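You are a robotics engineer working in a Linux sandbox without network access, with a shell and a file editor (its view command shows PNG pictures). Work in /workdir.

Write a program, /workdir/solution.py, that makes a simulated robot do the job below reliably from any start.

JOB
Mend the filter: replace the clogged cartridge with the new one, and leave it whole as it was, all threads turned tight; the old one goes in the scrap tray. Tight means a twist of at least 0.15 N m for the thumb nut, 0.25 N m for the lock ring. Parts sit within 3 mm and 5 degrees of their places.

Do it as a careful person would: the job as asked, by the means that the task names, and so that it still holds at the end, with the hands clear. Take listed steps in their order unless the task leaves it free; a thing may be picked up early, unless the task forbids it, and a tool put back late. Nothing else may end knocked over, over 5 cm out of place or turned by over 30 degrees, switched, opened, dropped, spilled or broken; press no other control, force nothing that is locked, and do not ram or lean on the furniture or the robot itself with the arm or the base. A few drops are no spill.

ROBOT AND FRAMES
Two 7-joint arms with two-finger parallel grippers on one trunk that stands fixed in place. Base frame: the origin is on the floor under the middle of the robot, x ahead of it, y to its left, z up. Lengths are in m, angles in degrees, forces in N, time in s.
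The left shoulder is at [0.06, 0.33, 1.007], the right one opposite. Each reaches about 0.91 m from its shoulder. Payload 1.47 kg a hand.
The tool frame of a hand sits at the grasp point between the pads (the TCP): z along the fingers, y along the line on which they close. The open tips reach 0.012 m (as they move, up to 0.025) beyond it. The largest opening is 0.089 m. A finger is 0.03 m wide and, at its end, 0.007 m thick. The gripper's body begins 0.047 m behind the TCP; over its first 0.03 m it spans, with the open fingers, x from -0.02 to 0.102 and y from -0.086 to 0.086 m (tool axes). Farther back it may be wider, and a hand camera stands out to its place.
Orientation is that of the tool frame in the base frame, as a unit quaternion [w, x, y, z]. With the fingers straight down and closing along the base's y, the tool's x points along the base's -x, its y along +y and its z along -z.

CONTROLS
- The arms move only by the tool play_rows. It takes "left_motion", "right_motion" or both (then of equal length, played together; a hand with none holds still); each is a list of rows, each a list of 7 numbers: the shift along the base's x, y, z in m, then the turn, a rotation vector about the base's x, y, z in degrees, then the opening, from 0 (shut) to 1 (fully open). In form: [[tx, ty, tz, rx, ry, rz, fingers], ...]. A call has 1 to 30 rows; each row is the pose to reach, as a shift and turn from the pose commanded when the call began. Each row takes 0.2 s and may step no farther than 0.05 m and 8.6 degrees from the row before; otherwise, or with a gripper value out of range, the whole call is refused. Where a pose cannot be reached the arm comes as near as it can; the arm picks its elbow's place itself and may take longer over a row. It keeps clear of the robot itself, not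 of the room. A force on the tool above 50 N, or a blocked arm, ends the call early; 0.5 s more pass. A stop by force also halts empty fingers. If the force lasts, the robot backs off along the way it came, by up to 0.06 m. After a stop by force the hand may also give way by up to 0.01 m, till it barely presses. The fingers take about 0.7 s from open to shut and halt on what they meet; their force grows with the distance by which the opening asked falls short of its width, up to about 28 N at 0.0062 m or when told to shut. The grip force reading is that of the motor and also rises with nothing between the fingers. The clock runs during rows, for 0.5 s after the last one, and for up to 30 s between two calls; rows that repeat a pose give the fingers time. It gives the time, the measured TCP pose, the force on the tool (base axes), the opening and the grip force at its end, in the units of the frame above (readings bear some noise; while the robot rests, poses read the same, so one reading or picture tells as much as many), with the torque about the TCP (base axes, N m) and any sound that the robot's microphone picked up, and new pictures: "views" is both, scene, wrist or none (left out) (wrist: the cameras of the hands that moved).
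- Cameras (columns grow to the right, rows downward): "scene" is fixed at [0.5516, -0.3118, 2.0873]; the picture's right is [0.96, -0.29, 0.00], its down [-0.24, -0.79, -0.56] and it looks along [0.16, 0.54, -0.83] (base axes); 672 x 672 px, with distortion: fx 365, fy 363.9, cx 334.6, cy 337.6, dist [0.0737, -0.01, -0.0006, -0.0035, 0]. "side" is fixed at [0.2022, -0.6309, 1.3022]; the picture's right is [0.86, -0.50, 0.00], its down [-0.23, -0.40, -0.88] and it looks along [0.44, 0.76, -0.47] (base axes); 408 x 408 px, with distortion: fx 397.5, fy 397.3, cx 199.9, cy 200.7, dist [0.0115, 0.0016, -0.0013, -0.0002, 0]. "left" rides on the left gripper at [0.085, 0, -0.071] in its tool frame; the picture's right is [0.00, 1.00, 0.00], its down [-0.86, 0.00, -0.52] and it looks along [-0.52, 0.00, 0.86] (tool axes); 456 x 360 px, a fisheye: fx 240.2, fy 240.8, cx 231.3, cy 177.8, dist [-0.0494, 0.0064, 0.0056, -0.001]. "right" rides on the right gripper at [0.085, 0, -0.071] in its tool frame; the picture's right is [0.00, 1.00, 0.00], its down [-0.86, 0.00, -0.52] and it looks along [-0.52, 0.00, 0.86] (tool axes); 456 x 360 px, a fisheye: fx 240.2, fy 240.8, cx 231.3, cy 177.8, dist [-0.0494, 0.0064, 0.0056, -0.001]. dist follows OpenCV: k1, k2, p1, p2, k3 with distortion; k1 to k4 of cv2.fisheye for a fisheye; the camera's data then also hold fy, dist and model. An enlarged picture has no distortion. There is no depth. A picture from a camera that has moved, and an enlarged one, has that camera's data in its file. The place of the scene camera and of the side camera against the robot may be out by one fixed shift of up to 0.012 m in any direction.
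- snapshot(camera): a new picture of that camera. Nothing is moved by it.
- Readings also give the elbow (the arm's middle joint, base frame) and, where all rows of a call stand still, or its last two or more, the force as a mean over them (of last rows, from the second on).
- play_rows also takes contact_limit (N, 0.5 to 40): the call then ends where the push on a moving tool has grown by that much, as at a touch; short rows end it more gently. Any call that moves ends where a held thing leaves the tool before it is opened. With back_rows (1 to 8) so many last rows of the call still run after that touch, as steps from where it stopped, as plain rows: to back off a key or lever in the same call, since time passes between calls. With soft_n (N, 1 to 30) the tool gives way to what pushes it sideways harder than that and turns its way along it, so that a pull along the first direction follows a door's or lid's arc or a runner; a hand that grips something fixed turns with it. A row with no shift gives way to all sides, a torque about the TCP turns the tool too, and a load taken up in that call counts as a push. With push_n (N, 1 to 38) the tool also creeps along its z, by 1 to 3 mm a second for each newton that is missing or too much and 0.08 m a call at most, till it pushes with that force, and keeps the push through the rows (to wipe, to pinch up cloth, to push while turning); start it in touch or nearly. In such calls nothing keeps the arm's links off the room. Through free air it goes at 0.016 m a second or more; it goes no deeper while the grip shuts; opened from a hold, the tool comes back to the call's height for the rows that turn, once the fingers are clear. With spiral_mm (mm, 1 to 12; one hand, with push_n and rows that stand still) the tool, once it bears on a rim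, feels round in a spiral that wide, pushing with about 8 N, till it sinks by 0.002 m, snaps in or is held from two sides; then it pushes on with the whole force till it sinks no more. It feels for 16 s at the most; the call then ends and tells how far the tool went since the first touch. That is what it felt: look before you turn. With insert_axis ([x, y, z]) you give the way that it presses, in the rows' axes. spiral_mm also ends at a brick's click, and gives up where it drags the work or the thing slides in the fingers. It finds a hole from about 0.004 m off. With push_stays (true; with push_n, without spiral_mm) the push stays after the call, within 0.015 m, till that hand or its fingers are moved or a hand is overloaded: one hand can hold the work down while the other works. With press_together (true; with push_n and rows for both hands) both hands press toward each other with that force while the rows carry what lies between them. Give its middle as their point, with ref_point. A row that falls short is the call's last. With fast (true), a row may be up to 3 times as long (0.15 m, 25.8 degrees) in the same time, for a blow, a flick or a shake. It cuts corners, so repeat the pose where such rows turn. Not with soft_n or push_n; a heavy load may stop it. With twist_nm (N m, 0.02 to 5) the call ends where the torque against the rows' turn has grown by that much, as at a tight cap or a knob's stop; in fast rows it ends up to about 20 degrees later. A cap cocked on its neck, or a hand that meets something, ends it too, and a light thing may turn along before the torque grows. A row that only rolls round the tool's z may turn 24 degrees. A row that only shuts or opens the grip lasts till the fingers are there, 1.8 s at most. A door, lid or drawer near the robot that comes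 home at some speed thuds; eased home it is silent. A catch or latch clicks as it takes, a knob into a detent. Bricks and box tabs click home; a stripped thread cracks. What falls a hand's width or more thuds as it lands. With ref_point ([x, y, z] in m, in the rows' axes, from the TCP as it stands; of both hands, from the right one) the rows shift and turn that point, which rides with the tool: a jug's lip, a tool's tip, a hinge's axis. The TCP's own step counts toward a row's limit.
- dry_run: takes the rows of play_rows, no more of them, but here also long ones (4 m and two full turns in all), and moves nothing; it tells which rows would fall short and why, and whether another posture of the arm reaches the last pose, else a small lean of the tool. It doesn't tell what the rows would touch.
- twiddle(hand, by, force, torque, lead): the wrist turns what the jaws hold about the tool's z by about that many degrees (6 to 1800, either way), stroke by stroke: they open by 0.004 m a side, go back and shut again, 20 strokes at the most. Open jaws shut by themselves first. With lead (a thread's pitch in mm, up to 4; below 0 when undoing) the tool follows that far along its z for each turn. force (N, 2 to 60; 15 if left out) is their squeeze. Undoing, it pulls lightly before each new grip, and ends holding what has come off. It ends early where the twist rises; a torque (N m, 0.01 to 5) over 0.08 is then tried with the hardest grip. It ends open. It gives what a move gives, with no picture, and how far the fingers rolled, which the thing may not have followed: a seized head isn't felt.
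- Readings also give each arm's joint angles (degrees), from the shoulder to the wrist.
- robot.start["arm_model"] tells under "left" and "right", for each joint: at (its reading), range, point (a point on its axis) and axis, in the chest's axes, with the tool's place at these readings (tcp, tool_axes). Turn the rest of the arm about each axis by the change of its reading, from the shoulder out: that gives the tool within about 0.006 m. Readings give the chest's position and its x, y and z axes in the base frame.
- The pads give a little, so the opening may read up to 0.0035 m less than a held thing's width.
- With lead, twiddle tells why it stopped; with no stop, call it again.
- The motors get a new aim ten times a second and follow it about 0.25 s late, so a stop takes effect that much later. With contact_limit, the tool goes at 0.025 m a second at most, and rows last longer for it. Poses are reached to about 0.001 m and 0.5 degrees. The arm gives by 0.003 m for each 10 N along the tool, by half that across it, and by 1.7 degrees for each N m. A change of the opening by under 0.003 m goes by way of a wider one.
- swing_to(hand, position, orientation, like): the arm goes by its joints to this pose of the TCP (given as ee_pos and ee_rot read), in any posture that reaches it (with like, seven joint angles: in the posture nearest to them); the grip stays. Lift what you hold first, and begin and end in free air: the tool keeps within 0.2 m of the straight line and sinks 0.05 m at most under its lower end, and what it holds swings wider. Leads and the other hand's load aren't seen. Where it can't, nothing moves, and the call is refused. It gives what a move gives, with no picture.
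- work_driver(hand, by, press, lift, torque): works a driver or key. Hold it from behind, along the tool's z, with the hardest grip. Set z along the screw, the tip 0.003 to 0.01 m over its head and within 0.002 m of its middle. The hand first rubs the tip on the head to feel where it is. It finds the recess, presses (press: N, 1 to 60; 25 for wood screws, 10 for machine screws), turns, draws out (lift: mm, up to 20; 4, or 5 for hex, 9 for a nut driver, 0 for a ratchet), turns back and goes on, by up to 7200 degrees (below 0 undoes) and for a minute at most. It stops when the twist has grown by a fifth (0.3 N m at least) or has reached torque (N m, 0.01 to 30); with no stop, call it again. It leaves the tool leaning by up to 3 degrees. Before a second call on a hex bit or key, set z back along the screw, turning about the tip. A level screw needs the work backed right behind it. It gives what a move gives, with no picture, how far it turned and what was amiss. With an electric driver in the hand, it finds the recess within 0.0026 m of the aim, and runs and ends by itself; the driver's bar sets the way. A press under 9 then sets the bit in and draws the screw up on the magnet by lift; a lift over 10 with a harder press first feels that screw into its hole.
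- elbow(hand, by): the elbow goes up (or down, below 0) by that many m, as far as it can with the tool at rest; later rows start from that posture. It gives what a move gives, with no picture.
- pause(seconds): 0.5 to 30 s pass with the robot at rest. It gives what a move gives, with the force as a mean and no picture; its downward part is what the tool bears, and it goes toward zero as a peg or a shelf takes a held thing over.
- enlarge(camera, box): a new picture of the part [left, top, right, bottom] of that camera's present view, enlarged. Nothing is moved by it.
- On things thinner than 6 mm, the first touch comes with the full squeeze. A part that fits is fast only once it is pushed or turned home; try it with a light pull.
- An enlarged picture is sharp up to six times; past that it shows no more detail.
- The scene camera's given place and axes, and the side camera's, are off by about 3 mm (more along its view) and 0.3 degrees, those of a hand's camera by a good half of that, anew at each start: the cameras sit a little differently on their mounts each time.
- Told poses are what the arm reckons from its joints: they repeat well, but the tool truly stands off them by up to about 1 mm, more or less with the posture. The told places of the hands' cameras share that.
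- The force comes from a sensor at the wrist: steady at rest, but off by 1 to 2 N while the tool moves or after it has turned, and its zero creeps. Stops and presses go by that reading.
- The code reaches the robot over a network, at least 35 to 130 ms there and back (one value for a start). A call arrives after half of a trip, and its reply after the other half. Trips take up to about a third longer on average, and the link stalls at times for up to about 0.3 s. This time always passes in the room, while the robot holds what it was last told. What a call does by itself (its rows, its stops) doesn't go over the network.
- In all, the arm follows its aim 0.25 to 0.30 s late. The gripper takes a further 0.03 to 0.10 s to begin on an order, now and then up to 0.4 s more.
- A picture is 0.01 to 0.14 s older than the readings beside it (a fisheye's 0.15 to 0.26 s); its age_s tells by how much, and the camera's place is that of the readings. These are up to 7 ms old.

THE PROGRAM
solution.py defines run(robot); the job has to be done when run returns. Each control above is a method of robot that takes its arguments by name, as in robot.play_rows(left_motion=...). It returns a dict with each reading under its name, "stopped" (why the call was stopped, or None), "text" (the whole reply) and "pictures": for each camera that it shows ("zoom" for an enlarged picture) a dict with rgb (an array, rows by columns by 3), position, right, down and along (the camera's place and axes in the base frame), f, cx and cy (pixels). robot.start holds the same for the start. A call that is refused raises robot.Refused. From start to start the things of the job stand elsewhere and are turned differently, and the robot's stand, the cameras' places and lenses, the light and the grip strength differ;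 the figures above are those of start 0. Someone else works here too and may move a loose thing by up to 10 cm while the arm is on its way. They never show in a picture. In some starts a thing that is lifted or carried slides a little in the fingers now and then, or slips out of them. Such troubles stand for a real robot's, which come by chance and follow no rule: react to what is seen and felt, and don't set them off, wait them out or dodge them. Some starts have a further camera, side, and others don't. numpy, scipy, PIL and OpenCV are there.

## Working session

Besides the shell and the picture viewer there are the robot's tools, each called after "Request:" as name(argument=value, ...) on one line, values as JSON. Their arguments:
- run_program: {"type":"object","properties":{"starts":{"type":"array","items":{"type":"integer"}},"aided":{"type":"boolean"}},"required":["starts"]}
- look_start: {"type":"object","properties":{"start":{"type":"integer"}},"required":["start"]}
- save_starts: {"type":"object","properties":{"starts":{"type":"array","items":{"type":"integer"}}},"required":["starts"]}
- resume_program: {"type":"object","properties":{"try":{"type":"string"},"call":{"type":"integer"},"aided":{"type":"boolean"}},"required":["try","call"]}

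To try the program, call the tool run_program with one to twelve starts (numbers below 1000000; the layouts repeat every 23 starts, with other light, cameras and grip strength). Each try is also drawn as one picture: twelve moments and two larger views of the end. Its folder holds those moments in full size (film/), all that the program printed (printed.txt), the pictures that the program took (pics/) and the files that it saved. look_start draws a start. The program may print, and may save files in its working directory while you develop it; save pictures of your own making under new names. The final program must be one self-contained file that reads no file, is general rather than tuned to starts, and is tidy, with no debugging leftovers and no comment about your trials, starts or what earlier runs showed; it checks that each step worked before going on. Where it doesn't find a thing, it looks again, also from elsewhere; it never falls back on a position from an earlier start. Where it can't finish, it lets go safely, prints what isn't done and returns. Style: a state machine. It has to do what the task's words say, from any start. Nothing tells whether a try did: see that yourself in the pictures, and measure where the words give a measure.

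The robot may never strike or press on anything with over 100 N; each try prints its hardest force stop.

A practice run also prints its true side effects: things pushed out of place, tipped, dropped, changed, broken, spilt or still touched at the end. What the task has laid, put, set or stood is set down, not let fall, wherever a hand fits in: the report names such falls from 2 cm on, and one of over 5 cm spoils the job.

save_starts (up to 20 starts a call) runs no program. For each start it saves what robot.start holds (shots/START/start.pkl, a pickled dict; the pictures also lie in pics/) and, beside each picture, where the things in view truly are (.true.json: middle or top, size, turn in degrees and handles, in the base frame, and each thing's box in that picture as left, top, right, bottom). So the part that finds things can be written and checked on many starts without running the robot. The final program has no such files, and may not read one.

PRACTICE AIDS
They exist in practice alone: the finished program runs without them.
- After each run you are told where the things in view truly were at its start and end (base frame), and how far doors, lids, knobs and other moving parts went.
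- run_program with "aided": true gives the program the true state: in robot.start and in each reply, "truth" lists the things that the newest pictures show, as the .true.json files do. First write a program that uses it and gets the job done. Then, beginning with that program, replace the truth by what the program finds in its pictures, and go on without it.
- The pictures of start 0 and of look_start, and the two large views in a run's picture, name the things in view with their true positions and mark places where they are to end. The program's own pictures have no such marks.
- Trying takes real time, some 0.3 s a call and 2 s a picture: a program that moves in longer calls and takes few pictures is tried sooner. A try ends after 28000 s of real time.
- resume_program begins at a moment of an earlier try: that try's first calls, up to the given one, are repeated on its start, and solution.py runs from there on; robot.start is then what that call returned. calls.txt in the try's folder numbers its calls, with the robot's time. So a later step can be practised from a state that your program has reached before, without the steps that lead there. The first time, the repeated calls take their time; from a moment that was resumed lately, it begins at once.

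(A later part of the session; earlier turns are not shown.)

```bash
cd /workdir; cat dev/p6_job.py
```

```text
# ---------------------------------------------------------------------------------------------
# Turning threads
# ---------------------------------------------------------------------------------------------

PULL = 0.003


class Wrench:
    """The hand on a screwed part, turning it stroke by stroke between a low and a high heading."""

    kind: Kind
    whole: float      # the thread's length in degrees
    needed: float     # the twist that counts as tight, N m
    wanted: float     # the twist that is aimed at, N m
    depth: float      # how far beyond the TCP the part is held
    speed: float      # degrees a row

    def __init__(self, worker):
        self.worker, self.hand, self.bench = worker, worker.hand, worker.bench
        self.undone = self.low = self.high = 0.0
        self.is_tight = True

    def part(self, turn=0.0):
        """Where the part is, or would be after a further turn."""
        return self.bench.seated(self.kind, self.kind.travel * np.clip((self.undone + turn) / self.whole, 0, 1.05))

    def pose(self, heading, turn=0.0):
        return pose_with(self.depth * UP, self.part(turn).centre + self.kind.hold * UP, heading, self.kind.pitch)

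    def limit_to_reach(self):
        """Narrow the strokes to what the arm reaches from its present posture."""
        while self.high > self.low and not self.hand.reaches([self.pose(self.low - 3)]):
            self.low += 5
        while self.high > self.low and not self.hand.reaches([self.pose(self.high + 3)]):
            self.high -= 5
        if self.high - self.low < 20:
            raise Setback(f"there is no room to turn the {self.kind.name}")

    def swivel(self, heading, gripped, press=0.0, pace=1.0, **limits):
        """Turn the hand round the rod. Tells whether a limit ended it."""
        start = self.hand.pose.heading
        turns = np.linspace(0, heading - start, int(abs(heading - start) / (pace * self.speed)) + 2)
        poses = [self.pose(start + turn, gripped * turn).shifted(-press * UP) for turn in turns]
        stopped = self.hand.play([*poses, poses[-1]], **limits)
        self.undone += gripped * (self.hand.pose.heading - start)
        return stopped

    def regrip(self, heading):
        self.hand.release()
        self.swivel(heading, gripped=False)
        if not self.hand.shut_on(self.kind):
            raise Setback(f"the fingers missed the {self.kind.name}")

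    def comes_free(self):
        """Pull lightly, and go back unless the hand rises."""
        hand, pose, before = self.hand, self.hand.pose, self.hand.position[2]
        hand.move(pose.shifted(PULL * UP))
        if hand.position[2] > before + 0.45 * PULL:
            return True
        hand.move(pose)
        return False

    def undo(self):
        """Ends with the free part in the fingers, and gives its place. Only a tight part is turned with force."""
        most = self.undone + 1.5 * self.whole
        while self.undone < most:
            self.regrip(self.low)
            self.is_tight = self.swivel(self.high, gripped=True, twist_nm=1.5 if self.is_tight else self.needed)
            if self.is_tight:
                raise Setback(f"the {self.kind.name} does not turn")
            if self.undone > self.whole - 30 and self.comes_free():
                return self.bench.seated(self.kind, self.kind.travel + PULL)
        raise Setback(f"the {self.kind.name} does not come off")

    @property
    def twist(self):
        return self.hand.read("wrist_torque")[2]

    def snug(self):
        """Turn on in small steps, to the wanted twist or till the fingers slip. Tells whether it is tight.

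        The sensor's zero creeps, so the twist is taken against its reading once the fingers have opened.
        """
        firm, slack = [], 0
        while self.hand.pose.heading > self.low - 3 and slack < 4:
            self.swivel(self.hand.pose.heading - 2, gripped=True)
            firm = [*firm, self.twist] if self.twist > 1.35 * self.needed else []
            slack = slack + 1 if self.twist < 0.4 * self.needed else 0
            if self.twist > self.wanted or len(firm) > 10:
                self.hand.release()
                return max(firm) - self.twist > 1.35 * self.needed
        return False

    def tighten(self):
        """Screw the part home; the first strokes press it on to the thread's start."""
        least, self.is_tight = min(self.undone, 0.0) - 0.6 * self.whole, False
        while self.undone > least and not self.is_tight:
            if self.hand.opening > 0 or self.hand.pose.heading < self.low + 10:
                self.regrip(self.high)
            press = 0.0007 if self.undone > self.whole - 300 else 0.0
            pace = 0.5 if self.undone < self.high - self.low + 40 else 1.0
            self.is_tight = self.swivel(self.low, True, press, pace, twist_nm=0.7 * self.needed + 0.03) and self.snug()

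    @property
    def cocked(self):
        """Whether the part went tight well short of its thread's end."""
        return self.undone > 300


class NutWrench(Wrench):
    """The thumb nut is turned from above, by rolling the wrist."""

    kind, whole, needed, wanted = NUT, 2160.0, 0.15, 0.32
    depth, speed = PAD, 22.0

    def approach(self):
        hand, worker, outward = self.hand, self.worker, self.hand.outward(self.bench.axis)
        if not hand.load:
            self.bench.parts[NUT] = self.part()
            hand.set_opening(clear_opening(NUT))
            hand.move(*worker.route(worker.over(self.pose(outward))))
            worker.find_axis()
            if hand.feel(self.pose(outward)):
                raise Setback("something is in the way of the grip on the nut")
        hand.release()
        self.low, self.high = outward - 135, outward + 135
        self.limit_to_reach()


class RingWrench(Wrench):
    """The lock ring is turned from the side, as the dome stands too tall for the fingers to reach down."""

    kind, whole, needed, wanted = RING, 720.0, 0.25, 0.52
    depth, speed = 0.006, 8.0

    def limit_to_free_side(self):
        """Let the strokes cover the headings at which the hand, lying low, clears the things round the filter."""
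        outward = self.hand.outward(self.bench.axis)
        loose = [solid for solid in self.bench.obstacles() if not self.bench.on_filter(solid)]

        def is_free(heading):
            points = self.pose(heading).place(hand_shape(2 * RING.radius, clear_opening(RING)))
            return min(solid.distance(points).min() for solid in loose) > 0.012

        runs = [list(run) for free, run in groupby(outward + np.arange(-20, 61, 5), is_free) if free]
        if not runs:
            raise Setback("there is no room beside the filter")
        self.low, *_, self.high = 2 * max(runs, key=len)

    @contextmanager
    def applied(self):
        """Bring the hand to the ring, and afterwards back to working from above."""
        hand = self.hand
        self.limit_to_free_side()
        grip = self.pose((self.low + self.high) / 2)
        aloft = grip.shifted(-0.1 * direction(grip.heading)).at(ALOFT - 0.01)
        self.worker.withdraw()
        hand.set_opening(clear_opening(RING))
        hand.swing(aloft, FROM_THE_SIDE)
        try:
            hand.move(self.worker.over(grip), grip.shifted(0.04 * UP), stride=0.025)
            if hand.feel(grip):
                raise Setback("something is in the way of the grip on the ring")
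            self.limit_to_reach()
            yield self
        finally:
            hand.release()
            hand.move(self.worker.over(hand.pose), aloft, stride=0.025)
            hand.swing(Pose(at_height(self.bench.axis - 0.06 * AHEAD, ALOFT), hand.outward(self.bench.axis), 70.0),
                       OVER_HAND)


# ---------------------------------------------------------------------------------------------
# The job
# ---------------------------------------------------------------------------------------------

class State(Enum):
    SURVEY = auto()
    CALIBRATE = auto()
    UNDO_RING = auto()
    PARK_DOME = auto()
    UNDO_NUT = auto()
    PARK_NUT = auto()
    PARK_DISC = auto()
    SCRAP_OLD = auto()
    FIT_NEW = auto()
    FIT_DISC = auto()
    FIT_NUT = auto()
    TIGHTEN_NUT = auto()
    FIT_DOME = auto()
    TIGHTEN_RING = auto()
    CHECK = auto()
    DONE = auto()


MOST_VISITS = 16
WHEN_STUCK = {State.PARK_DOME: State.UNDO_RING, State.PARK_NUT: State.UNDO_NUT,
              State.FIT_NUT: State.TIGHTEN_NUT, State.FIT_DOME: State.TIGHTEN_RING}
GOALS = {OLD: "putting the clogged cartridge in the scrap tray", NEW: "fitting the new cartridge",
         DISC: "putting the end disc back", NUT: "tightening the thumb nut",
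         DOME: "putting the dome back", RING: "tightening the lock ring"}


class Job:
    """The state machine: each state is the method of its name and gives the next state.

    The left hand does the work. The right one only fetches the clogged cartridge if that has rolled to its side.
    """

    def __init__(self, robot):
        self.robot = robot
        self.left, self.right = Worker(Hand(robot, "left")), Worker(Hand(robot, "right"))
        self.worker = self.right
        self.bench = self.nut_wrench = self.ring_wrench = None
        self.visits = Counter()
        self.finished = set()

    @property
    def hand(self):
        return self.worker.hand

    def run(self):
        state = State.SURVEY
        while state is not State.DONE and self.visits[state] < MOST_VISITS:
            self.visits[state] += 1
            try:
                if not self.hand.load:
                    self.hand_over(self.left)
                state = getattr(self, state.name.lower())()
            except (Setback, self.robot.Refused) as setback:
                print(f"{state.name}: {setback}")
                self.attempt(self.clear_hand)
                if isinstance(setback, Stuck):
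                    state = WHEN_STUCK.get(state, state)
        if state is State.DONE:
            print("The filter is mended.")
        else:
            self.attempt(self.let_go)
            missing = [words for kind, words in GOALS.items() if kind not in self.finished]
            print(f"Gave up at {state.name}. Not done:", "; ".join(missing) or "the final check")

    def hand_over(self, worker):
        """Let that worker take over, once the other one is out of the way."""
        if worker is not self.worker:
            self.worker.go_aloft(REST)
            self.worker = worker

    def attempt(self, action):
        try:
            action()
        except (Setback, self.robot.Refused) as setback:
            print(f"While clearing the hand: {setback}")
            if self.hand.has_lost_load:
                self.attempt(action)

    def clear_hand(self):
        """Empty the hand and bring it up clear of the work. What slipped out near the rod is felt for there."""
        hand = self.hand
        lost = hand.has_lost_load and hand.pose.to_room(hand.load)
        if lost or not hand.load:
            hand.release()
        if self.bench:
            hand.move(self.worker.over(hand.pose), stride=0.02)
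        if lost and gap(lost.centre, self.bench.axis) < 0.06:
            self.worker.is_seated(lost.kind)
        if hand.load:
            self.worker.park()
        self.worker.go_aloft(OVERVIEWS[0])

    def let_go(self):
        """Lower what is still held till it rests, open the fingers and draw back."""
        if self.hand.load and not self.hand.has_lost_load:
            self.hand.feel(self.hand.pose.at(self.bench.level), force=3.0)
        self.hand.release()
        self.worker.withdraw()

    def survey(self):
        """Find the mat, the card, the tray, the filter and the new cartridge."""
        picture = self.worker.overview(OVERVIEWS[(self.visits[State.SURVEY] - 1) % len(OVERVIEWS)])
        bench = Bench(picture)
        if bench.tray is None:
            raise Setback("the tray is not in view")
        close = self.hand.look(at_height(bench.axis, bench.level + 0.1), 0.09)
        nut = locate([bench.seated(NUT)], close, 0.045)
        if nut.score * min(1.0, bench.colour_share(nut, close) / 0.3) < 0.3:
            raise Setback("the filter was not recognised")
        bench.axis = at_height(nut.centre, 0.0)
        bench.find_plate(picture)
        self.bench = self.left.bench = self.right.bench = bench
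        self.nut_wrench, self.ring_wrench = NutWrench(self.left), RingWrench(self.left)
        self.worker.search(NEW)
        return State.CALIBRATE

    def calibrate(self):
        """Feel the height of the work, and find the rod and the camera's true place from four sides."""
        hand, bench = self.hand, self.bench
        excess = self.worker.misfit(DOME)
        if abs(excess) > 0.008:
            print("The dome is not where it was seen.")
            self.worker.withdraw()
            return State.SURVEY
        bench.level += excess
        hand.set_opening(FULLY_OPEN)
        pictures, tips = [], []
        for swivel, pitch in ((0, 90), (110, 90), (-110, 90), (0, 60)):
            pose = Pose(bench.seated(DOME).point(1) + 0.035 * UP, hand.outward(bench.axis) + swivel, pitch)
            hand.move(pose, pose, turn=22.0 if pitch == hand.pose.pitch else 8.0)
            picture = hand.look(bench.seated(NUT).centre, 0.028)
            nut = locate([bench.seated(NUT)], picture, 0.012)
            tip = locate([Part(TIP, nut.point(1), UP)], picture, 0.0016)
            if nut.score < 0.4 or tip.score < 0.6:
                raise Setback("the rod's tip was not recognised")
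            pictures.append(picture)
            tips.append(tip.centre)
        bench.axis = hand.calibrate(pictures, tips)
        bench.parts.update({kind: bench.seated(kind) for kind in (DOME, NUT, DISC, OLD)})
        return State.UNDO_RING

    def undo_ring(self):
        self.finished -= {DOME, RING}
        with self.ring_wrench.applied() as wrench:
            wrench.undo()
            self.hand.move(wrench.pose(wrench.high))
        return State.PARK_DOME

    def take_off(self, kind):
        """One move toward having the part stand on the mat. Tells whether it does."""
        self.worker.pick(kind)
        self.worker.lift()
        self.worker.park()
        return kind in self.bench.parts and self.bench.parts[kind].upright

    def park_dome(self):
        if not self.take_off(DOME):
            return State.PARK_DOME
        return State.FIT_DOME if NUT in self.finished else State.UNDO_NUT

    def undo_nut(self):
        self.nut_wrench.approach()
        self.worker.note_grip(self.nut_wrench.undo())
        return State.PARK_NUT

    def park_nut(self):
        if not self.take_off(NUT):
            return State.PARK_NUT
        return State.FIT_NUT if DISC in self.finished else State.PARK_DISC

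    def park_disc(self):
        return State.SCRAP_OLD if self.take_off(DISC) else State.PARK_DISC

    def is_scrapped(self):
        return self.bench.tray.beside(self.worker.whereabouts(OLD).centre) < -0.012

    def scrap_old(self):
        """A cartridge that fell into the tray is set down anew if it can be taken.

        If it is off the filter but keeps giving trouble, the filter is closed first.
        """
        visits, old = self.visits[State.SCRAP_OLD], self.bench.parts.get(OLD)
        if not self.hand.load:
            if visits > 6 and not (old and self.bench.on_filter(old)) and RING not in self.finished:
                return State.FIT_NEW
            if visits > 3 and self.is_scrapped():
                return self.after_scrapping()
            old = self.worker.whereabouts(OLD)
            if old.centre[1] < 0.02 and not self.bench.on_filter(old):
                self.hand_over(self.right)
        self.worker.pick(OLD)
        self.worker.lift()
        self.worker.scrap()
        return self.after_scrapping() if OLD in self.bench.parts and self.is_scrapped() else State.SCRAP_OLD

    def after_scrapping(self):
        self.finished.add(OLD)
        return State.CHECK if RING in self.finished else State.FIT_NEW

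    def put_on(self, kind, state):
        """One try at getting the part on to the rod; if it does not go, it is parked to be taken afresh."""
        if self.worker.thread_on(kind, insist=self.visits[state] > MOST_VISITS / 2):
            return True
        self.worker.park()
        return False

    def confirm(self, kind):
        if not self.worker.is_seated(kind):
            raise Setback(f"the {kind.name} is not in its seat")
        self.finished.add(kind)

    def fit(self, kind, state, following):
        if not self.put_on(kind, state):
            return state
        self.confirm(kind)
        return following

    def fit_new(self):
        return self.fit(NEW, State.FIT_NEW, State.FIT_DISC)

    def fit_disc(self):
        return self.fit(DISC, State.FIT_DISC, State.FIT_NUT)

    def fit_nut(self):
        if not self.put_on(NUT, State.FIT_NUT):
            return State.FIT_NUT
        self.nut_wrench.undone = NutWrench.whole
        return State.TIGHTEN_NUT

    def tighten_nut(self):
        wrench = self.nut_wrench
        wrench.approach()
        wrench.tighten()
        if not wrench.is_tight:
            print("The thumb nut does not get tight; it is put on anew.")
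            self.worker.is_seated(NUT)
            return State.FIT_NUT
        if wrench.cocked:
            print("The thumb nut went tight too soon; it is undone again.")
            return State.UNDO_NUT
        self.confirm(NUT)
        return State.FIT_DOME

    def fit_dome(self):
        following = self.fit(DOME, State.FIT_DOME, State.TIGHTEN_RING)
        self.ring_wrench.undone = RingWrench.whole
        return following

    def tighten_ring(self):
        with self.ring_wrench.applied() as wrench:
            wrench.tighten()
        if not wrench.is_tight:
            print("The lock ring does not get tight; the dome is put on anew.")
            return State.FIT_DOME
        if wrench.cocked:
            print("The lock ring went tight too soon; it is undone again.")
            return State.UNDO_RING
        self.finished |= {DOME, RING}
        return State.CHECK

    def check(self):
        """Feel that the dome is down, see that the clogged cartridge is still in the tray, and draw back."""
        if abs(self.worker.misfit(DOME)) > 0.002:
            print("The dome is not in its seat; the ring is undone again.")
            return State.UNDO_RING
        self.worker.overview()
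        if OLD in self.bench.parts:
            self.worker.sight(self.bench.parts[OLD])
        self.finished.discard(OLD)
        if not self.is_scrapped():
            return State.SCRAP_OLD
        self.finished.add(OLD)
        return State.DONE


def run(robot):
    Job(robot).run()
```

```bash
cd /workdir; cat dev/ev.sh dev/brief.sh; cat dev/harness.py; cat dev/x4.py; for s in 84 85 86 87 88 89 90 91; do echo == $s; head -12 runs/024_start$s/printed.txt | cut -c1-150; done
```

```text
#!/bin/bash
# ev.sh RUN from count : events only (states, setbacks, fits, takes)
tail -n +$2 /workdir/runs/$1/log.txt | grep -E "=====|!!!!!|INJECTED|FIT#|MISFIT|SNUG|shut_on|feel<take|feel<thread|stopped|fall short|REFUSED" | head -$3 | sed 's/ q=\[[^]]*\]//; s/play_ //; s/; the commanded pose.*//; s/(left hand): the force on the tool changed.*/TOUCH/; s/(left hand): the torque grew.*/TWIST/; s/, /,/g; s/ F=\[[^]]*\] Tz=[-0-9.]*//; s/ err=.*//; s/moved=[0-9.]* //; s/^ *//; s/<[a-z_]*<[a-z_]* t=[0-9.]*//' | cut -c1-150
#!/bin/bash
# brief.sh RUN from to : compact log lines
sed -n "$2,$3p" /workdir/runs/$1/log.txt | sed 's/every row is in reach.*/OK/; s/play_ //; s/; the commanded pose.*//; s/(left hand): the force on the tool changed.*/TOUCH/; s/(left hand): the torque grew.*/TWIST/; s/{.camera.*//; s/, /,/g' | { if [ "$4" = q ]; then cat; else sed 's/ q=\[[^]]*\]//'; fi; } | cut -c1-${W:-170}


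# ---- development harness (not part of the final program) ----
import pickle as _pickle, time as _time, sys as _sys, traceback as _tb
np.set_printoptions(precision=4, suppress=True, linewidth=220)
_LOG = []
_FITS = []
_COUNT = Counter()
_CFG = dict(drop=None, stop=None)
def _log(*a):
    with open('log.txt', 'a') as f: print(*a, file=f)
class _Proxy:
    def __init__(s, robot):
        s._r = robot; s.start = robot.start; s.Refused = robot.Refused; s.n = 0; s.t = 0; s.truth = {}
    def __getattr__(s, name):
        f = getattr(s._r, name)
        def call(**k):
            fr = _sys._getframe(1); who = []
            while fr and len(who) < 7:
                if fr.f_code.co_name not in ('run', '_run', 'play', '<genexpr>', '<lambda>', 'wrapper'): who.append(fr.f_code.co_name)
                fr = fr.f_back
                if fr and fr.f_code.co_name == '_run': break
            if name == 'play_rows' and _J.hand.load and _J.hand.side == 'left' and not {'swivel', 'set_opening', 'comes_free'} & set(who):
                key = (_CFG.get('state'), who[0], who[1]); _COUNT[key] += 1
                for d in _CFG['drop'] or []:
                    if d[:3] == key and d[3] == _COUNT[key]:
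                        rows = k['left_motion']; j = max(1, int(d[4] * len(rows))); rows = [list(x) for x in rows[:j + 2]]
                        for x in rows[max(0, len(rows) - 3):]: x[6] = min(1, (_J.hand.width + 0.012) / 0.089)
                        _log('      INJECTED DROP', d); print('injected', d)
                        f(left_motion=rows); f(left_motion=[[0] * 6 + [0]]); s.n += 2
                        r = dict(f(left_motion=[[0] * 6 + [0]] * 3)); r['stopped'] = 'the held thing left the tool'; s.n += 1
                        return r
            try: r = f(**k)
            except s.Refused as e:
                _log('REFUSED', name, e, k); raise
            s.n += 1
            tag = f"{s.n:3d} {name[:5]} {'<'.join(who[:4])}"
            if r.get('truth'):
                s.truth = {t['name']: t for t in r['truth']}
            if 'left_ee_pos' in r:
                side = 'right' if 'right_motion' in k or k.get('hand') == 'right' else 'left'
                s.t = r['t']; R = Rotation.from_quat(np.roll(r[side + '_ee_rot'], -1)).as_matrix()
                extra = [l for l in r['text'].split('\n') if not l.startswith(('left_', 'right_', 't:', 'chest', 'left joints', 'right joints'))]
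                _log(f"{tag} t={r['t']} p={r[side+'_ee_pos']} h={wrap(heading_of(R[:,1])+90):.1f} a={np.degrees(np.arctan2(-R[2,2],R[2,0])):.1f} F={r[side+'_contact_force']} Tz={r[side+'_wrist_torque'][2]} w={r[side+'_gripper_width']} q={np.round(r[side+'_joint angles']).astype(int).tolist()}", *[e[:170] for e in extra])
            elif name == 'dry_run': _log(tag, r['text'][:200])
            else: _log(tag, k)
            return r
        return call
_NAMES = {'lock ring': 'lock ring', 'dome': 'filter dome', 'thumb nut': 'thumb nut', 'end disc': 'end disc', 'clogged cartridge': 'clogged cartridge', 'new cartridge': 'new cartridge', "rod's tip": 'filter head'}
_locate = locate
def locate(guesses, picture, reach):
    t0 = _time.time(); p = _locate(guesses, picture, reach); t = _P.truth.get(_NAMES[p.kind.name])
    err = '' if not t else f"true={t['centre']} tilt {t['tilt']} err={((p.centre-t['centre'])*1000).round(1)}"
    _log(f"      FIT#{len(_FITS)} {p.kind.name} c={p.centre} tilt={np.degrees(np.arccos(np.clip(p.axis[2],-1,1))):.0f} hd={heading_of(p.axis):.0f} score={p.score:.2f} moved={1000*gap(p.centre,guesses[0].centre):.1f} {err} {_time.time()-t0:.1f}s")
    _FITS.append(dict(n=_P.n, data=picture.data, tool=picture.tool_axes, mount=_J.hand.mount.copy(), guesses=[(g.kind.name, g.centre, g.axis) for g in guesses], reach=reach, found=(p.centre, p.axis, p.score), truth=dict(_P.truth), tone=_J.bench.tone if _J.bench else None))
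    return p
_calibrate = Hand.calibrate
def _cal(self, pictures, tips):
    r = _calibrate(self, pictures, tips); _log('      MOUNT', self.mount[:3]*1000, np.degrees(self.mount[3:]), 'axis', r, 'res', [((p.behind(t, t[2]) - t)*1000).round(1) for p, t in zip(pictures, tips)][:0]); return r
Hand.calibrate = _cal
_misfit = Worker.misfit
def _mis(self, kind):
    r = _misfit(self, kind); _log('      MISFIT', kind.name, round(r*1000, 1)); return r
Worker.misfit = _mis
_ls = least_squares
def least_squares(*a, **k):
    r = _ls(*a, **k); _log('      COST', round(r.cost, 1)); return r
_snug = Wrench.snug
def _sn(self):
    r = _snug(self); _log('      SNUG', self.kind.name, r, 'undone', round(self.undone)); return r
Wrench.snug = _sn
def _wrap_state(name):
    f = getattr(Job, name)
    def wrapper(self):
        _log('=====', name, 't', _P.t, 'call', _P.n)
        _CFG['state'] = name
        if _CFG['stop'] == name: raise KeyboardInterrupt
        try: return f(self)
        except Exception as e:
            _log('!!!!!', name, type(e).__name__, e); raise
    setattr(Job, name, wrapper)
for _s in State:
    if _s is not State.DONE: _wrap_state(_s.name.lower())
def _run(robot):
    global _P, _J
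    t0 = _time.time(); _P = _Proxy(robot); _J = Job(_P)
    if _CFG.get('setup'): _CFG['setup'](robot)
    try: _J.run()
    except KeyboardInterrupt: pass
    except Exception: _log(_tb.format_exc()); print(_tb.format_exc()[-600:])
    finally:
        _pickle.dump(_FITS, open('fits.pkl', 'wb'))
        print('visits', {k.name: v for k, v in _J.visits.items() if v > 1}, 'real', round(_time.time() - t0))
run = _run
import random as _random
def _setup(robot):
    rnd = _random.Random(str(robot.start['left_ee_pos']) + str(robot.start['pictures']['left']['rgb'].sum()))
    todo = {'park_nut', 'park_disc', 'fit_disc', 'fit_nut'}
    lift = Worker.lift
    def dropping(self):
        lift(self); s = _CFG['state']; hand = self.hand
        if s in todo and abs(hand.pose.pitch - 90) < 3:
            todo.discard(s); B = self.bench; kind = hand.load.kind
            if s == 'park_nut' and rnd.random() < .4: pose = hand.pose
            else:
                out = hand.outward(B.axis)
                for _ in range(500):
                    b = rnd.uniform(-180, 180); r = rnd.uniform(.036, .056)
                    if abs(wrap(b)) < 70: continue
                    poses = [pose_with(hand.load.centre, at_height(B.axis + r * direction(out + b), z), out + h, p) for z in np.arange(.785, .84, .01) for p in (90, 60, 110) for h in range(-120, 121, 30)]
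                    pose = next((p for p in poses if self.awkwardness(p, hand.load) < 7 and B.clearance(p.to_room(hand.load)) > .001), None)
                    if pose and hand.reaches(self.route(pose)): break
                hand.move(*self.route(pose))
            _log('      INJECTED DROP', s, pose.position); print('injected', s)
            hand.set_opening(hand.width + .012); _P.pause(seconds=1.0); hand.set_opening(0.0)
    Worker.lift = dropping
_CFG['setup'] = _setup
_CFG['stop'] = 'fit_dome'
== 84
injected park_nut
PARK_NUT: the thumb nut slipped out
Gave up at PARK_NUT. Not done: putting the clogged cartridge in the scrap tray; fitting the new cartridge; putting the end disc back; tightening the t
visits {'PARK_NUT': 16} real 1855
== 85
UNDO_RING: the lock ring does not turn
injected park_nut
PARK_NUT: the thumb nut slipped out
PARK_NUT: the thumb nut keeps eluding the hand
PARK_NUT: the thumb nut is nowhere to be seen
PARK_NUT: the thumb nut is nowhere to be seen
PARK_NUT: the thumb nut is nowhere to be seen
PARK_NUT: the thumb nut is nowhere to be seen
PARK_NUT: the thumb nut is nowhere to be seen
PARK_NUT: the thumb nut is nowhere to be seen
PARK_NUT: the thumb nut is nowhere to be seen
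PARK_NUT: the thumb nut is nowhere to be seen
== 86
injected park_nut
PARK_NUT: the thumb nut slipped out
PARK_NUT: the thumb nut does not come free
UNDO_NUT: the thumb nut does not turn
injected park_disc
PARK_DISC: the end disc slipped out
PARK_DISC: the end disc cannot be reached
PARK_DISC: the end disc cannot be reached
PARK_DISC: the end disc cannot be reached
PARK_DISC: the end disc keeps eluding the hand
PARK_DISC: the end disc is nowhere to be seen
PARK_DISC: the end disc is nowhere to be seen
== 87
UNDO_RING: the lock ring does not turn
injected park_nut
PARK_NUT: the thumb nut slipped out
PARK_NUT: the thumb nut does not come free
UNDO_NUT: the thumb nut does not turn
injected park_disc
PARK_DISC: the end disc slipped out
PARK_DISC: the end disc cannot be reached
PARK_DISC: the end disc keeps eluding the hand
PARK_DISC: the end disc cannot be reached
PARK_DISC: the fingers missed the end disc
PARK_DISC: the end disc is nowhere to be seen
== 88
injected park_nut
PARK_NUT: the thumb nut slipped out
injected park_disc
PARK_DISC: the end disc slipped out
PARK_DISC: the end disc slipped out
SCRAP_OLD: the clogged cartridge keeps eluding the hand
SCRAP_OLD: the clogged cartridge is nowhere to be seen
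injected fit_disc
FIT_DISC: the end disc slipped out
FIT_DISC: it found no way there; nothing moved
FIT_DISC: the end disc cannot be reached
FIT_DISC: the end disc keeps eluding the hand
== 89
UNDO_RING: the lock ring does not turn
injected park_nut
PARK_NUT: the thumb nut slipped out
PARK_NUT: the thumb nut keeps eluding the hand
PARK_NUT: the thumb nut is nowhere to be seen
PARK_NUT: the thumb nut is nowhere to be seen
PARK_NUT: the thumb nut is nowhere to be seen
PARK_NUT: the thumb nut is nowhere to be seen
PARK_NUT: the thumb nut is nowhere to be seen
PARK_NUT: the thumb nut is nowhere to be seen
PARK_NUT: the thumb nut is nowhere to be seen
PARK_NUT: the thumb nut is nowhere to be seen
== 90
UNDO_RING: the lock ring does not turn
injected park_nut
PARK_NUT: the thumb nut slipped out
PARK_NUT: the thumb nut does not come free
UNDO_NUT: the thumb nut does not turn
injected park_disc
PARK_DISC: the end disc slipped out
PARK_DISC: the fingers missed the end disc
PARK_DISC: the end disc cannot be reached
PARK_DISC: the fingers missed the end disc
PARK_DISC: the end disc keeps eluding the hand
PARK_DISC: the end disc is nowhere to be seen
== 91
UNDO_RING: the lock ring does not turn
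injected park_nut
PARK_NUT: the thumb nut slipped out
PARK_NUT: the thumb nut keeps eluding the hand
PARK_NUT: the thumb nut is nowhere to be seen
PARK_NUT: the thumb nut is nowhere to be seen
PARK_NUT: the thumb nut is nowhere to be seen
PARK_NUT: the thumb nut is nowhere to be seen
PARK_NUT: the thumb nut is nowhere to be seen
PARK_NUT: the thumb nut is nowhere to be seen
PARK_NUT: the thumb nut is nowhere to be seen
PARK_NUT: the thumb nut is nowhere to be seen
```

```bash
cd /workdir; grep -n "does not turn" runs/024_start8[5-9]/log.txt runs/024_start9*/log.txt | cut -c1-200 | head -20; sed -n 1,3p runs/024_start85/log.txt | cut -c1-300
```

```text
runs/024_start85/log.txt:90:!!!!! undo_ring Setback the lock ring does not turn
runs/024_start86/log.txt:192:!!!!! undo_nut Setback the thumb nut does not turn
runs/024_start87/log.txt:90:!!!!! undo_ring Setback the lock ring does not turn
runs/024_start87/log.txt:214:!!!!! undo_nut Setback the thumb nut does not turn
runs/024_start89/log.txt:90:!!!!! undo_ring Setback the lock ring does not turn
runs/024_start90/log.txt:102:!!!!! undo_ring Setback the lock ring does not turn
runs/024_start90/log.txt:226:!!!!! undo_nut Setback the thumb nut does not turn
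runs/024_start91/log.txt:90:!!!!! undo_ring Setback the lock ring does not turn
  1 swing swing<go_aloft<hand_over t=3.0 p=[0.2999, -0.4201, 1.1503] h=-0.1 a=60.0 F=[0.4, 0.6, 0.7] Tz=-0.02 w=0.0887 q=[-26, -64, -4, 142, 10, 76, -28]
===== survey t 3.0 call 1
  2 swing swing<go_aloft<overview<survey t=7.3 p=[0.5301, 0.1804, 1.12] h=-0.1 a=60.1 F=[-0.1, 0.1, 0.6] Tz=0.0 w=0.0887 q=[28, -18, -6, 121, -17, 50, 30]
```

```bash
cd /workdir; W=200 dev/brief.sh 024_start85 40 100; echo; W=200 dev/brief.sh 024_start86 170 215
```

```text
 23 set_opening<applied<__enter__<undo_ring t=37.1 p=[0.5595,0.3581,1.0294] h=3.3 a=60.1 F=[0.1,0.1,-0.2] Tz=-0.01 w=0.0775
 24 swing swing<applied<__enter__<undo_ring t=41.6 p=[0.5485,0.3228,1.0206] h=23.2 a=9.9 F=[0.1,0.5,-0.2] Tz=-0.07 w=0.0775
 25 move<applied<__enter__<undo_ring t=44.6 p=[0.6408,0.3633,0.8577] h=23.2 a=9.9 F=[0.2,0.5,-0.2] Tz=-0.06 w=0.0775
 26 feel<applied<__enter__<undo_ring t=47.2 p=[0.6405,0.3624,0.8182] h=23.2 a=9.9 F=[-0.1,0.1,0.0] Tz=-0.02 w=0.0775
 27 dry_r reaches<limit_to_reach<applied<__enter__ OK
 28 dry_r reaches<limit_to_reach<applied<__enter__ OK
 29 swivel<regrip<undo<undo_ring t=49.4 p=[0.6402,0.3669,0.8182] h=-16.4 a=9.9 F=[0.2,-0.1,-0.2] Tz=-0.01 w=0.0775
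 30 set_opening<shut_on<regrip<undo t=51.2 p=[0.6404,0.3668,0.8181] h=-16.2 a=10.2 F=[0.6,3.3,-0.4] Tz=-0.16 w=0.0583
 31 swivel<undo<undo_ring t=54.4 p=[0.6433,0.3604,0.8188] h=63.3 a=10.0 F=[0.7,3.0,0.4] Tz=0.01 w=0.0583
 32 set_opening<release<regrip<undo t=55.6 p=[0.6435,0.3591,0.8188] h=63.3 a=10.0 F=[-0.1,-0.2,0.3] Tz=0.01 w=0.0769
 33 swivel<regrip<undo<undo_ring t=58.8 p=[0.6406,0.366,0.8192] h=-16.4 a=10.0 F=[0.1,-0.3,0.5] Tz=0.03 w=0.0769
 34 set_opening<shut_on<regrip<undo t=60.3 p=[0.6406,0.3665,0.819] h=-16.4 a=10.0 F=[0.3,-0.1,0.6] Tz=0.01 w=0.058
 35 swivel<undo<undo_ring t=63.5 p=[0.6437,0.3605,0.8192] h=63.3 a=9.9 F=[1.4,2.4,0.2] Tz=0.01 w=0.058
 36 set_opening<release<regrip<undo t=64.5 p=[0.6437,0.3591,0.8191] h=63.3 a=9.9 F=[-0.1,0.1,0.0] Tz=-0.01 w=0.0763
 37 swivel<regrip<undo<undo_ring t=67.7 p=[0.6407,0.3662,0.819] h=-16.4 a=10.2 F=[0.2,0.1,0.1] Tz=-0.02 w=0.0763
 38 set_opening<shut_on<regrip<undo t=69.2 p=[0.6407,0.3664,0.819] h=-16.5 a=10.2 F=[0.0,0.4,0.4] Tz=-0.05 w=0.0583
 39 swivel<undo<undo_ring t=72.5 p=[0.6435,0.3605,0.8196] h=63.4 a=10.1 F=[-1.4,1.5,-0.1] Tz=0.01 w=0.0583
 40 set_opening<release<regrip<undo t=73.5 p=[0.6441,0.3592,0.8198] h=63.6 a=10.0 F=[-0.2,0.0,0.0] Tz=0.0 w=0.0756
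 41 swivel<regrip<undo<undo_ring t=76.7 p=[0.6407,0.3661,0.8203] h=-16.5 a=10.0 F=[0.2,0.0,-0.3] Tz=-0.01 w=0.0756
 42 set_opening<shut_on<regrip<undo t=78.5 p=[0.6409,0.3668,0.8202] h=-16.5 a=10.0 F=[0.0,0.1,0.0] Tz=-0.01 w=0.058
 43 swivel<undo<undo_ring t=81.9 p=[0.6437,0.3607,0.8206] h=63.4 a=9.8 F=[0.7,2.5,0.2] Tz=-0.02 w=0.058
 44 set_opening<release<regrip<undo t=82.8 p=[0.6439,0.359,0.8206] h=63.4 a=9.8 F=[-0.1,0.2,0.1] Tz=-0.01 w=0.076
 45 swivel<regrip<undo<undo_ring t=86.0 p=[0.6407,0.3664,0.8205] h=-16.5 a=10.3 F=[-0.2,-0.1,-0.2] Tz=0.02 w=0.076
 46 set_opening<shut_on<regrip<undo t=87.6 p=[0.6406,0.3666,0.8203] h=-16.5 a=10.1 F=[-0.3,0.1,-0.1] Tz=0.01 w=0.0589
 47 swivel<undo<undo_ring t=90.8 p=[0.6436,0.3607,0.821] h=63.3 a=10.0 F=[2.0,2.1,0.0] Tz=0.0 w=0.0589
 48 set_opening<release<regrip<undo t=91.8 p=[0.6436,0.3594,0.8209] h=63.3 a=10.0 F=[0.0,0.1,0.1] Tz=0.0 w=0.0769
 49 swivel<regrip<undo<undo_ring t=95.0 p=[0.641,0.3664,0.8207] h=-16.4 a=10.1 F=[0.3,0.1,0.2] Tz=-0.03 w=0.0769
 50 set_opening<shut_on<regrip<undo t=96.7 p=[0.6409,0.3665,0.8216] h=-16.4 a=10.0 F=[2.9,1.1,1.8] Tz=-0.02 w=0.0577
 51 swivel<undo<undo_ring t=99.9 p=[0.6438,0.3608,0.822] h=63.4 a=10.0 F=[1.8,2.3,0.4] Tz=-0.03 w=0.0577
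 52 set_opening<release<regrip<undo t=100.9 p=[0.644,0.3591,0.8218] h=63.5 a=10.0 F=[-0.1,-0.1,0.0] Tz=0.02 w=0.076
 53 swivel<regrip<undo<undo_ring t=104.1 p=[0.6406,0.3664,0.8216] h=-16.4 a=10.0 F=[-0.5,0.1,-0.1] Tz=0.0 w=0.076
 54 set_opening<shut_on<regrip<undo t=105.8 p=[0.6404,0.3669,0.8215] h=-16.5 a=9.8 F=[-0.2,0.3,0.0] Tz=-0.03 w=0.0589
 55 swivel<undo<undo_ring t=109.0 p=[0.6435,0.3605,0.8222] h=63.4 a=9.8 F=[-0.3,1.5,0.4] Tz=0.02 w=0.0589
 56 set_opening<release<regrip<undo t=110.0 p=[0.6437,0.3595,0.8222] h=63.4 a=9.8 F=[-0.2,0.2,-0.1] Tz=-0.04 w=0.0769
 57 swivel<regrip<undo<undo_ring t=113.2 p=[0.6404,0.366,0.8228] h=-16.3 a=10.2 F=[-0.1,0.1,-0.2] Tz=-0.02 w=0.0769
 58 set_opening<shut_on<regrip<undo t=114.9 p=[0.6405,0.3666,0.8228] h=-16.3 a=10.2 F=[-0.2,2.8,0.2] Tz=-0.05 w=0.0577
 59 swivel<undo<undo_ring t=118.1 p=[0.6433,0.36,0.8232] h=63.4 a=10.0 F=[-1.5,2.2,-0.1] Tz=0.0 w=0.0577
 60 set_opening<release<regrip<undo t=119.1 p=[0.6435,0.3592,0.8232] h=63.4 a=10.1 F=[-0.3,0.1,0.0] Tz=-0.04 w=0.076
 61 swivel<regrip<undo<undo_ring t=122.3 p=[0.6405,0.3662,0.8233] h=-16.4 a=10.1 F=[-0.2,-0.1,-0.3] Tz=0.02 w=0.076
 62 set_opening<shut_on<regrip<undo t=124.1 p=[0.6405,0.3666,0.8234] h=-16.4 a=10.1 F=[-0.3,2.6,0.2] Tz=-0.02 w=0.0589
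 63 swivel<undo<undo_ring t=127.3 p=[0.6434,0.3601,0.8235] h=63.4 a=9.8 F=[0.4,1.9,0.1] Tz=0.02 w=0.0589
 64 move<comes_free<undo<undo_ring t=128.2 p=[0.6434,0.3601,0.8236] h=63.3 a=9.9 F=[-1.1,2.1,-8.4] Tz=0.03 w=0.0589
 65 move<comes_free<undo<undo_ring t=129.2 p=[0.6434,0.3601,0.8236] h=63.4 a=9.8 F=[-2.1,1.8,0.2] Tz=0.04 w=0.0589
 66 set_opening<release<regrip<undo t=130.2 p=[0.6439,0.359,0.8239] h=63.4 a=9.8 F=[-0.1,0.0,0.1] Tz=0.0 w=0.0769
 67 swivel<regrip<undo<undo_ring t=133.4 p=[0.6411,0.3666,0.8232] h=-16.6 a=10.0 F=[0.2,-0.1,0.1] Tz=0.01 w=0.0769
 68 set_opening<shut_on<regrip<undo t=135.2 p=[0.641,0.3668,0.8232] h=-16.7 a=10.0 F=[0.0,-0.1,0.3] Tz=0.03 w=0.058
 69 swivel<undo<undo_ring t=136.8 p=[0.6409,0.3648,0.8248] h=2.3 a=9.8 F=[-0.3,0.7,0.1] Tz=0.01 w=0.058 stopped in row 6 TWIST
 70 set_opening<release<applied<__exit__ t=137.6 p=[0.641,0.3649,0.8243] h=2.1 a=9.9 F=[0.0,0.2,0.1] Tz=-0.02 w=0.0763
 71 move<applied<__exit__<undo_ring t=140.9 p=[0.5489,0.323,1.0199] h=23.5 a=10.0 F=[-0.5,0.1,0.3] Tz=-0.03 w=0.0763
 72 swing swing<applied<__exit__<undo_ring t=144.7 p=[0.5862,0.3653,1.0298] h=3.2 a=69.8 F=[-0.4,0.0,-0.4] Tz=0.02 w=0.0763
!!!!! undo_ring Setback the lock ring does not turn
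 73 move<clear_hand<attempt t=145.7 p=[0.5864,0.3652,1.0297] h=3.3 a=69.9 F=[-0.2,-0.1,0.0] Tz=0.02 w=0.0763
 74 swing swing<go_aloft<clear_hand<attempt t=147.1 p=[0.5292,0.1798,1.1206] h=-0.1 a=59.7 F=[-0.2,-0.5,0.6] Tz=0.03 w=0.0763
===== undo_ring t 147.1 call 74
 75 set_opening<applied<__enter__<undo_ring t=148.5 p=[0.53,0.1799,1.1201] h=-0.1 a=59.7 F=[-0.4,-0.3,0.1] Tz=0.03 w=0.0784
 76 swing swing<applied<__enter__<undo_ring t=152.0 p=[0.5495,0.3231,1.0202] h=23.5 a=10.2 F=[0.0,0.2,0.0] Tz=-0.02 w=0.0784
 77 move<applied<__enter__<undo_ring t=155.0 p=[0.641,0.3626,0.8627] h=23.4 a=10.1 F=[-0.3,0.1,-0.1] Tz=-0.04 w=0.0784
 78 feel<applied<__enter__<undo_ring t=157.6 p=[0.6411,0.3625,0.8234] h=23.4 a=10.1 F=[0.2,0.1,0.1] Tz=-0.01 w=0.0784
 79 dry_r reaches<limit_to_reach<applied<__enter__ OK
 80 dry_r reaches<limit_to_reach<applied<__enter__ OK
 81 swivel<regrip<undo<undo_ring t=159.9 p=[0.6404,0.3664,0.8239] h=-16.7 a=10.2 F=[0.2,-0.2,0.0] Tz=0.0 w=0.0784

141 move<take_from_filter<pick<take_off t=279.3 p=[0.6814,0.1625,0.9594] h=-15.1 a=90.0 F=[0.1,0.0,0.0] Tz=-0.01 w=0.0402
142 enlar look<find_axis<take_from_filter<pick 
      FIT#16 thumb nut c=[0.6822 0.1626 0.9127] tilt=0 hd=0 score=0.78 moved=0.8 true=[0.681,0.162,0.911] tilt 0 err=[1.2 0.6 1.7] 0.1s
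143 feel<take<take_from_filter<pick t=281.5 p=[0.6822,0.162,0.9341] h=-15.1 a=90.1 F=[-0.1,0.0,0.1] Tz=-0.01 w=0.0402
144 set_opening<shut_on<take<take_from_filter t=282.7 p=[0.6827,0.1622,0.9342] h=-15.1 a=90.0 F=[2.5,-1.6,0.1] Tz=-0.01 w=0.023
145 feel<lift<dropping<take_off t=283.9 p=[0.6827,0.1622,0.9338] h=-15.1 a=90.1 F=[0.5,-0.4,0.2] Tz=-0.01 w=0.023 stopped in row 3 TOUCH
146 set_opening<release<lift<dropping t=285.1 p=[0.682,0.1628,0.9347] h=-15.1 a=90.1 F=[-0.2,0.0,0.0] Tz=0.01 w=0.0413
!!!!! park_nut Stuck the thumb nut does not come free
147 move<clear_hand<attempt t=286.2 p=[0.6824,0.1627,0.9611] h=-15.1 a=90.0 F=[0.1,-0.1,0.3] Tz=-0.01 w=0.0413
148 move<withdraw<go_aloft<clear_hand t=288.4 p=[0.5423,0.2001,1.0304] h=-15.1 a=89.8 F=[0.0,-0.2,-0.2] Tz=0.01 w=0.0413
149 swing swing<go_aloft<clear_hand<attempt t=289.8 p=[0.5295,0.1802,1.12] h=0.1 a=60.3 F=[0.3,0.0,-0.2] Tz=0.01 w=0.0413
===== undo_nut t 289.8 call 149
150 set_opening<approach<undo_nut t=291.2 p=[0.5296,0.1803,1.12] h=0.1 a=60.3 F=[0.1,0.2,-0.2] Tz=0.0 w=0.0402
151 move<approach<undo_nut t=294.2 p=[0.6826,0.1628,0.9598] h=-15.3 a=89.9 F=[0.0,0.1,-0.2] Tz=0.01 w=0.0402
152 enlar look<find_axis<approach<undo_nut 
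      FIT#17 thumb nut c=[0.6816 0.1627 0.9121] tilt=0 hd=0 score=0.78 moved=0.7 true=[0.681,0.163,0.911] tilt 0 err=[ 0.6 -0.3  1.1] 0.1s
153 feel<approach<undo_nut t=296.3 p=[0.6813,0.1625,0.9334] h=-15.3 a=89.9 F=[0.0,0.0,0.0] Tz=0.01 w=0.0402
154 dry_r reaches<limit_to_reach<approach<undo_nut OK
155 dry_r reaches<limit_to_reach<approach<undo_nut OK
156 swivel<regrip<undo<undo_nut t=298.8 p=[0.6813,0.1622,0.9338] h=-149.9 a=90.2 F=[0.0,0.9,0.4] Tz=0.0 w=0.0402
157 set_opening<shut_on<regrip<undo t=299.8 p=[0.6811,0.1625,0.9338] h=-149.9 a=90.2 F=[-1.1,1.8,0.5] Tz=0.01 w=0.023
158 swivel<undo<undo_nut t=300.9 p=[0.6808,0.1623,0.9337] h=-144.0 a=90.0 F=[-0.4,0.2,-0.1] Tz=0.01 w=0.025 stopped in row 3 TWIST
!!!!! undo_nut Setback the thumb nut does not turn
159 set_opening<release<clear_hand<attempt t=301.7 p=[0.6809,0.1623,0.9338] h=-144.0 a=90.1 F=[0.1,0.0,0.0] Tz=0.01 w=0.0429
160 move<clear_hand<attempt t=302.9 p=[0.6809,0.1625,0.9599] h=-144.0 a=90.1 F=[-0.1,0.1,-0.2] Tz=0.0 w=0.0429
161 move<withdraw<go_aloft<clear_hand t=305.1 p=[0.5435,0.1999,1.03] h=-144.0 a=90.3 F=[-0.1,-0.1,0.1] Tz=0.0 w=0.0429
162 swing swing<go_aloft<clear_hand<attempt t=309.0 p=[0.5303,0.1801,1.1205] h=-0.0 a=60.0 F=[0.0,-0.7,-0.4] Tz=0.07 w=0.0429
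===== undo_nut t 309.0 call 162
163 set_opening<approach<undo_nut t=310.3 p=[0.5301,0.1798,1.1196] h=-0.0 a=60.0 F=[0.0,-0.7,-0.2] Tz=0.06 w=0.0402
164 move<approach<undo_nut t=313.3 p=[0.6812,0.1628,0.9594] h=-15.2 a=90.0 F=[-0.2,-0.7,-0.2] Tz=0.0 w=0.0402
165 enlar look<find_axis<approach<undo_nut 
      FIT#18 thumb nut c=[0.6818 0.1629 0.9121] tilt=0 hd=0 score=0.78 moved=0.3 true=[0.681,0.163,0.911] tilt 0 err=[ 0.8 -0.1  1.1] 0.1s
166 feel<approach<undo_nut t=315.5 p=[0.6816,0.1631,0.9335] h=-15.2 a=90.2 F=[0.1,-0.1,0.0] Tz=0.01 w=0.0402
167 dry_r reaches<limit_to_reach<approach<undo_nut OK
168 dry_r reaches<limit_to_reach<approach<undo_nut OK
169 swivel<regrip<undo<undo_nut t=318.0 p=[0.6821,0.1633,0.9334] h=-150.3 a=89.9 F=[0.5,1.1,0.3] Tz=0.0 w=0.0402
170 set_opening<shut_on<regrip<undo t=319.0 p=[0.6821,0.1631,0.9338] h=-150.3 a=89.9 F=[0.5,0.6,0.2] Tz=0.0 w=0.025
171 swivel<undo<undo_nut t=322.6 p=[0.6815,0.1623,0.9342] h=120.0 a=90.3 F=[-0.5,-3.0,-0.1] Tz=0.0 w=0.025
172 move<comes_free<undo<undo_nut t=323.6 p=[0.6818,0.1621,0.9358] h=120.0 a=90.3 F=[-1.0,-3.3,-0.4] Tz=0.0 w=0.025
===== park_nut t 323.6 call 172
173 feel<lift<dropping<take_off t=325.2 p=[0.6818,0.1626,0.9522] h=119.9 a=90.1 F=[0.1,0.1,-0.2] Tz=0.01 w=0.025
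174 move<lift<dropping<take_off t=326.1 p=[0.6816,0.1632,0.9676] h=119.9 a=89.9 F=[0.1,-0.1,-0.4] Tz=0.0 w=0.025
175 dry_r reaches<choose<park<take_off OK
176 move<set_down<park<take_off t=332.8 p=[0.6206,0.0595,0.8464] h=-25.7 a=90.0 F=[-0.1,-0.7,-0.2] Tz=-0.02 w=0.025
177 move<set_down<park<take_off t=334.2 p=[0.6198,0.0602,0.8002] h=-25.7 a=90.1 F=[-0.2,-0.5,-0.5] Tz=-0.01 w=0.025
178 feel<set_down<park<take_off t=336.8 p=[0.6205,0.0601,0.7773] h=-25.7 a=90.1 F=[0.3,-0.2,0.4] Tz=0.02 w=0.025 stopped in row 10 TOUCH
```

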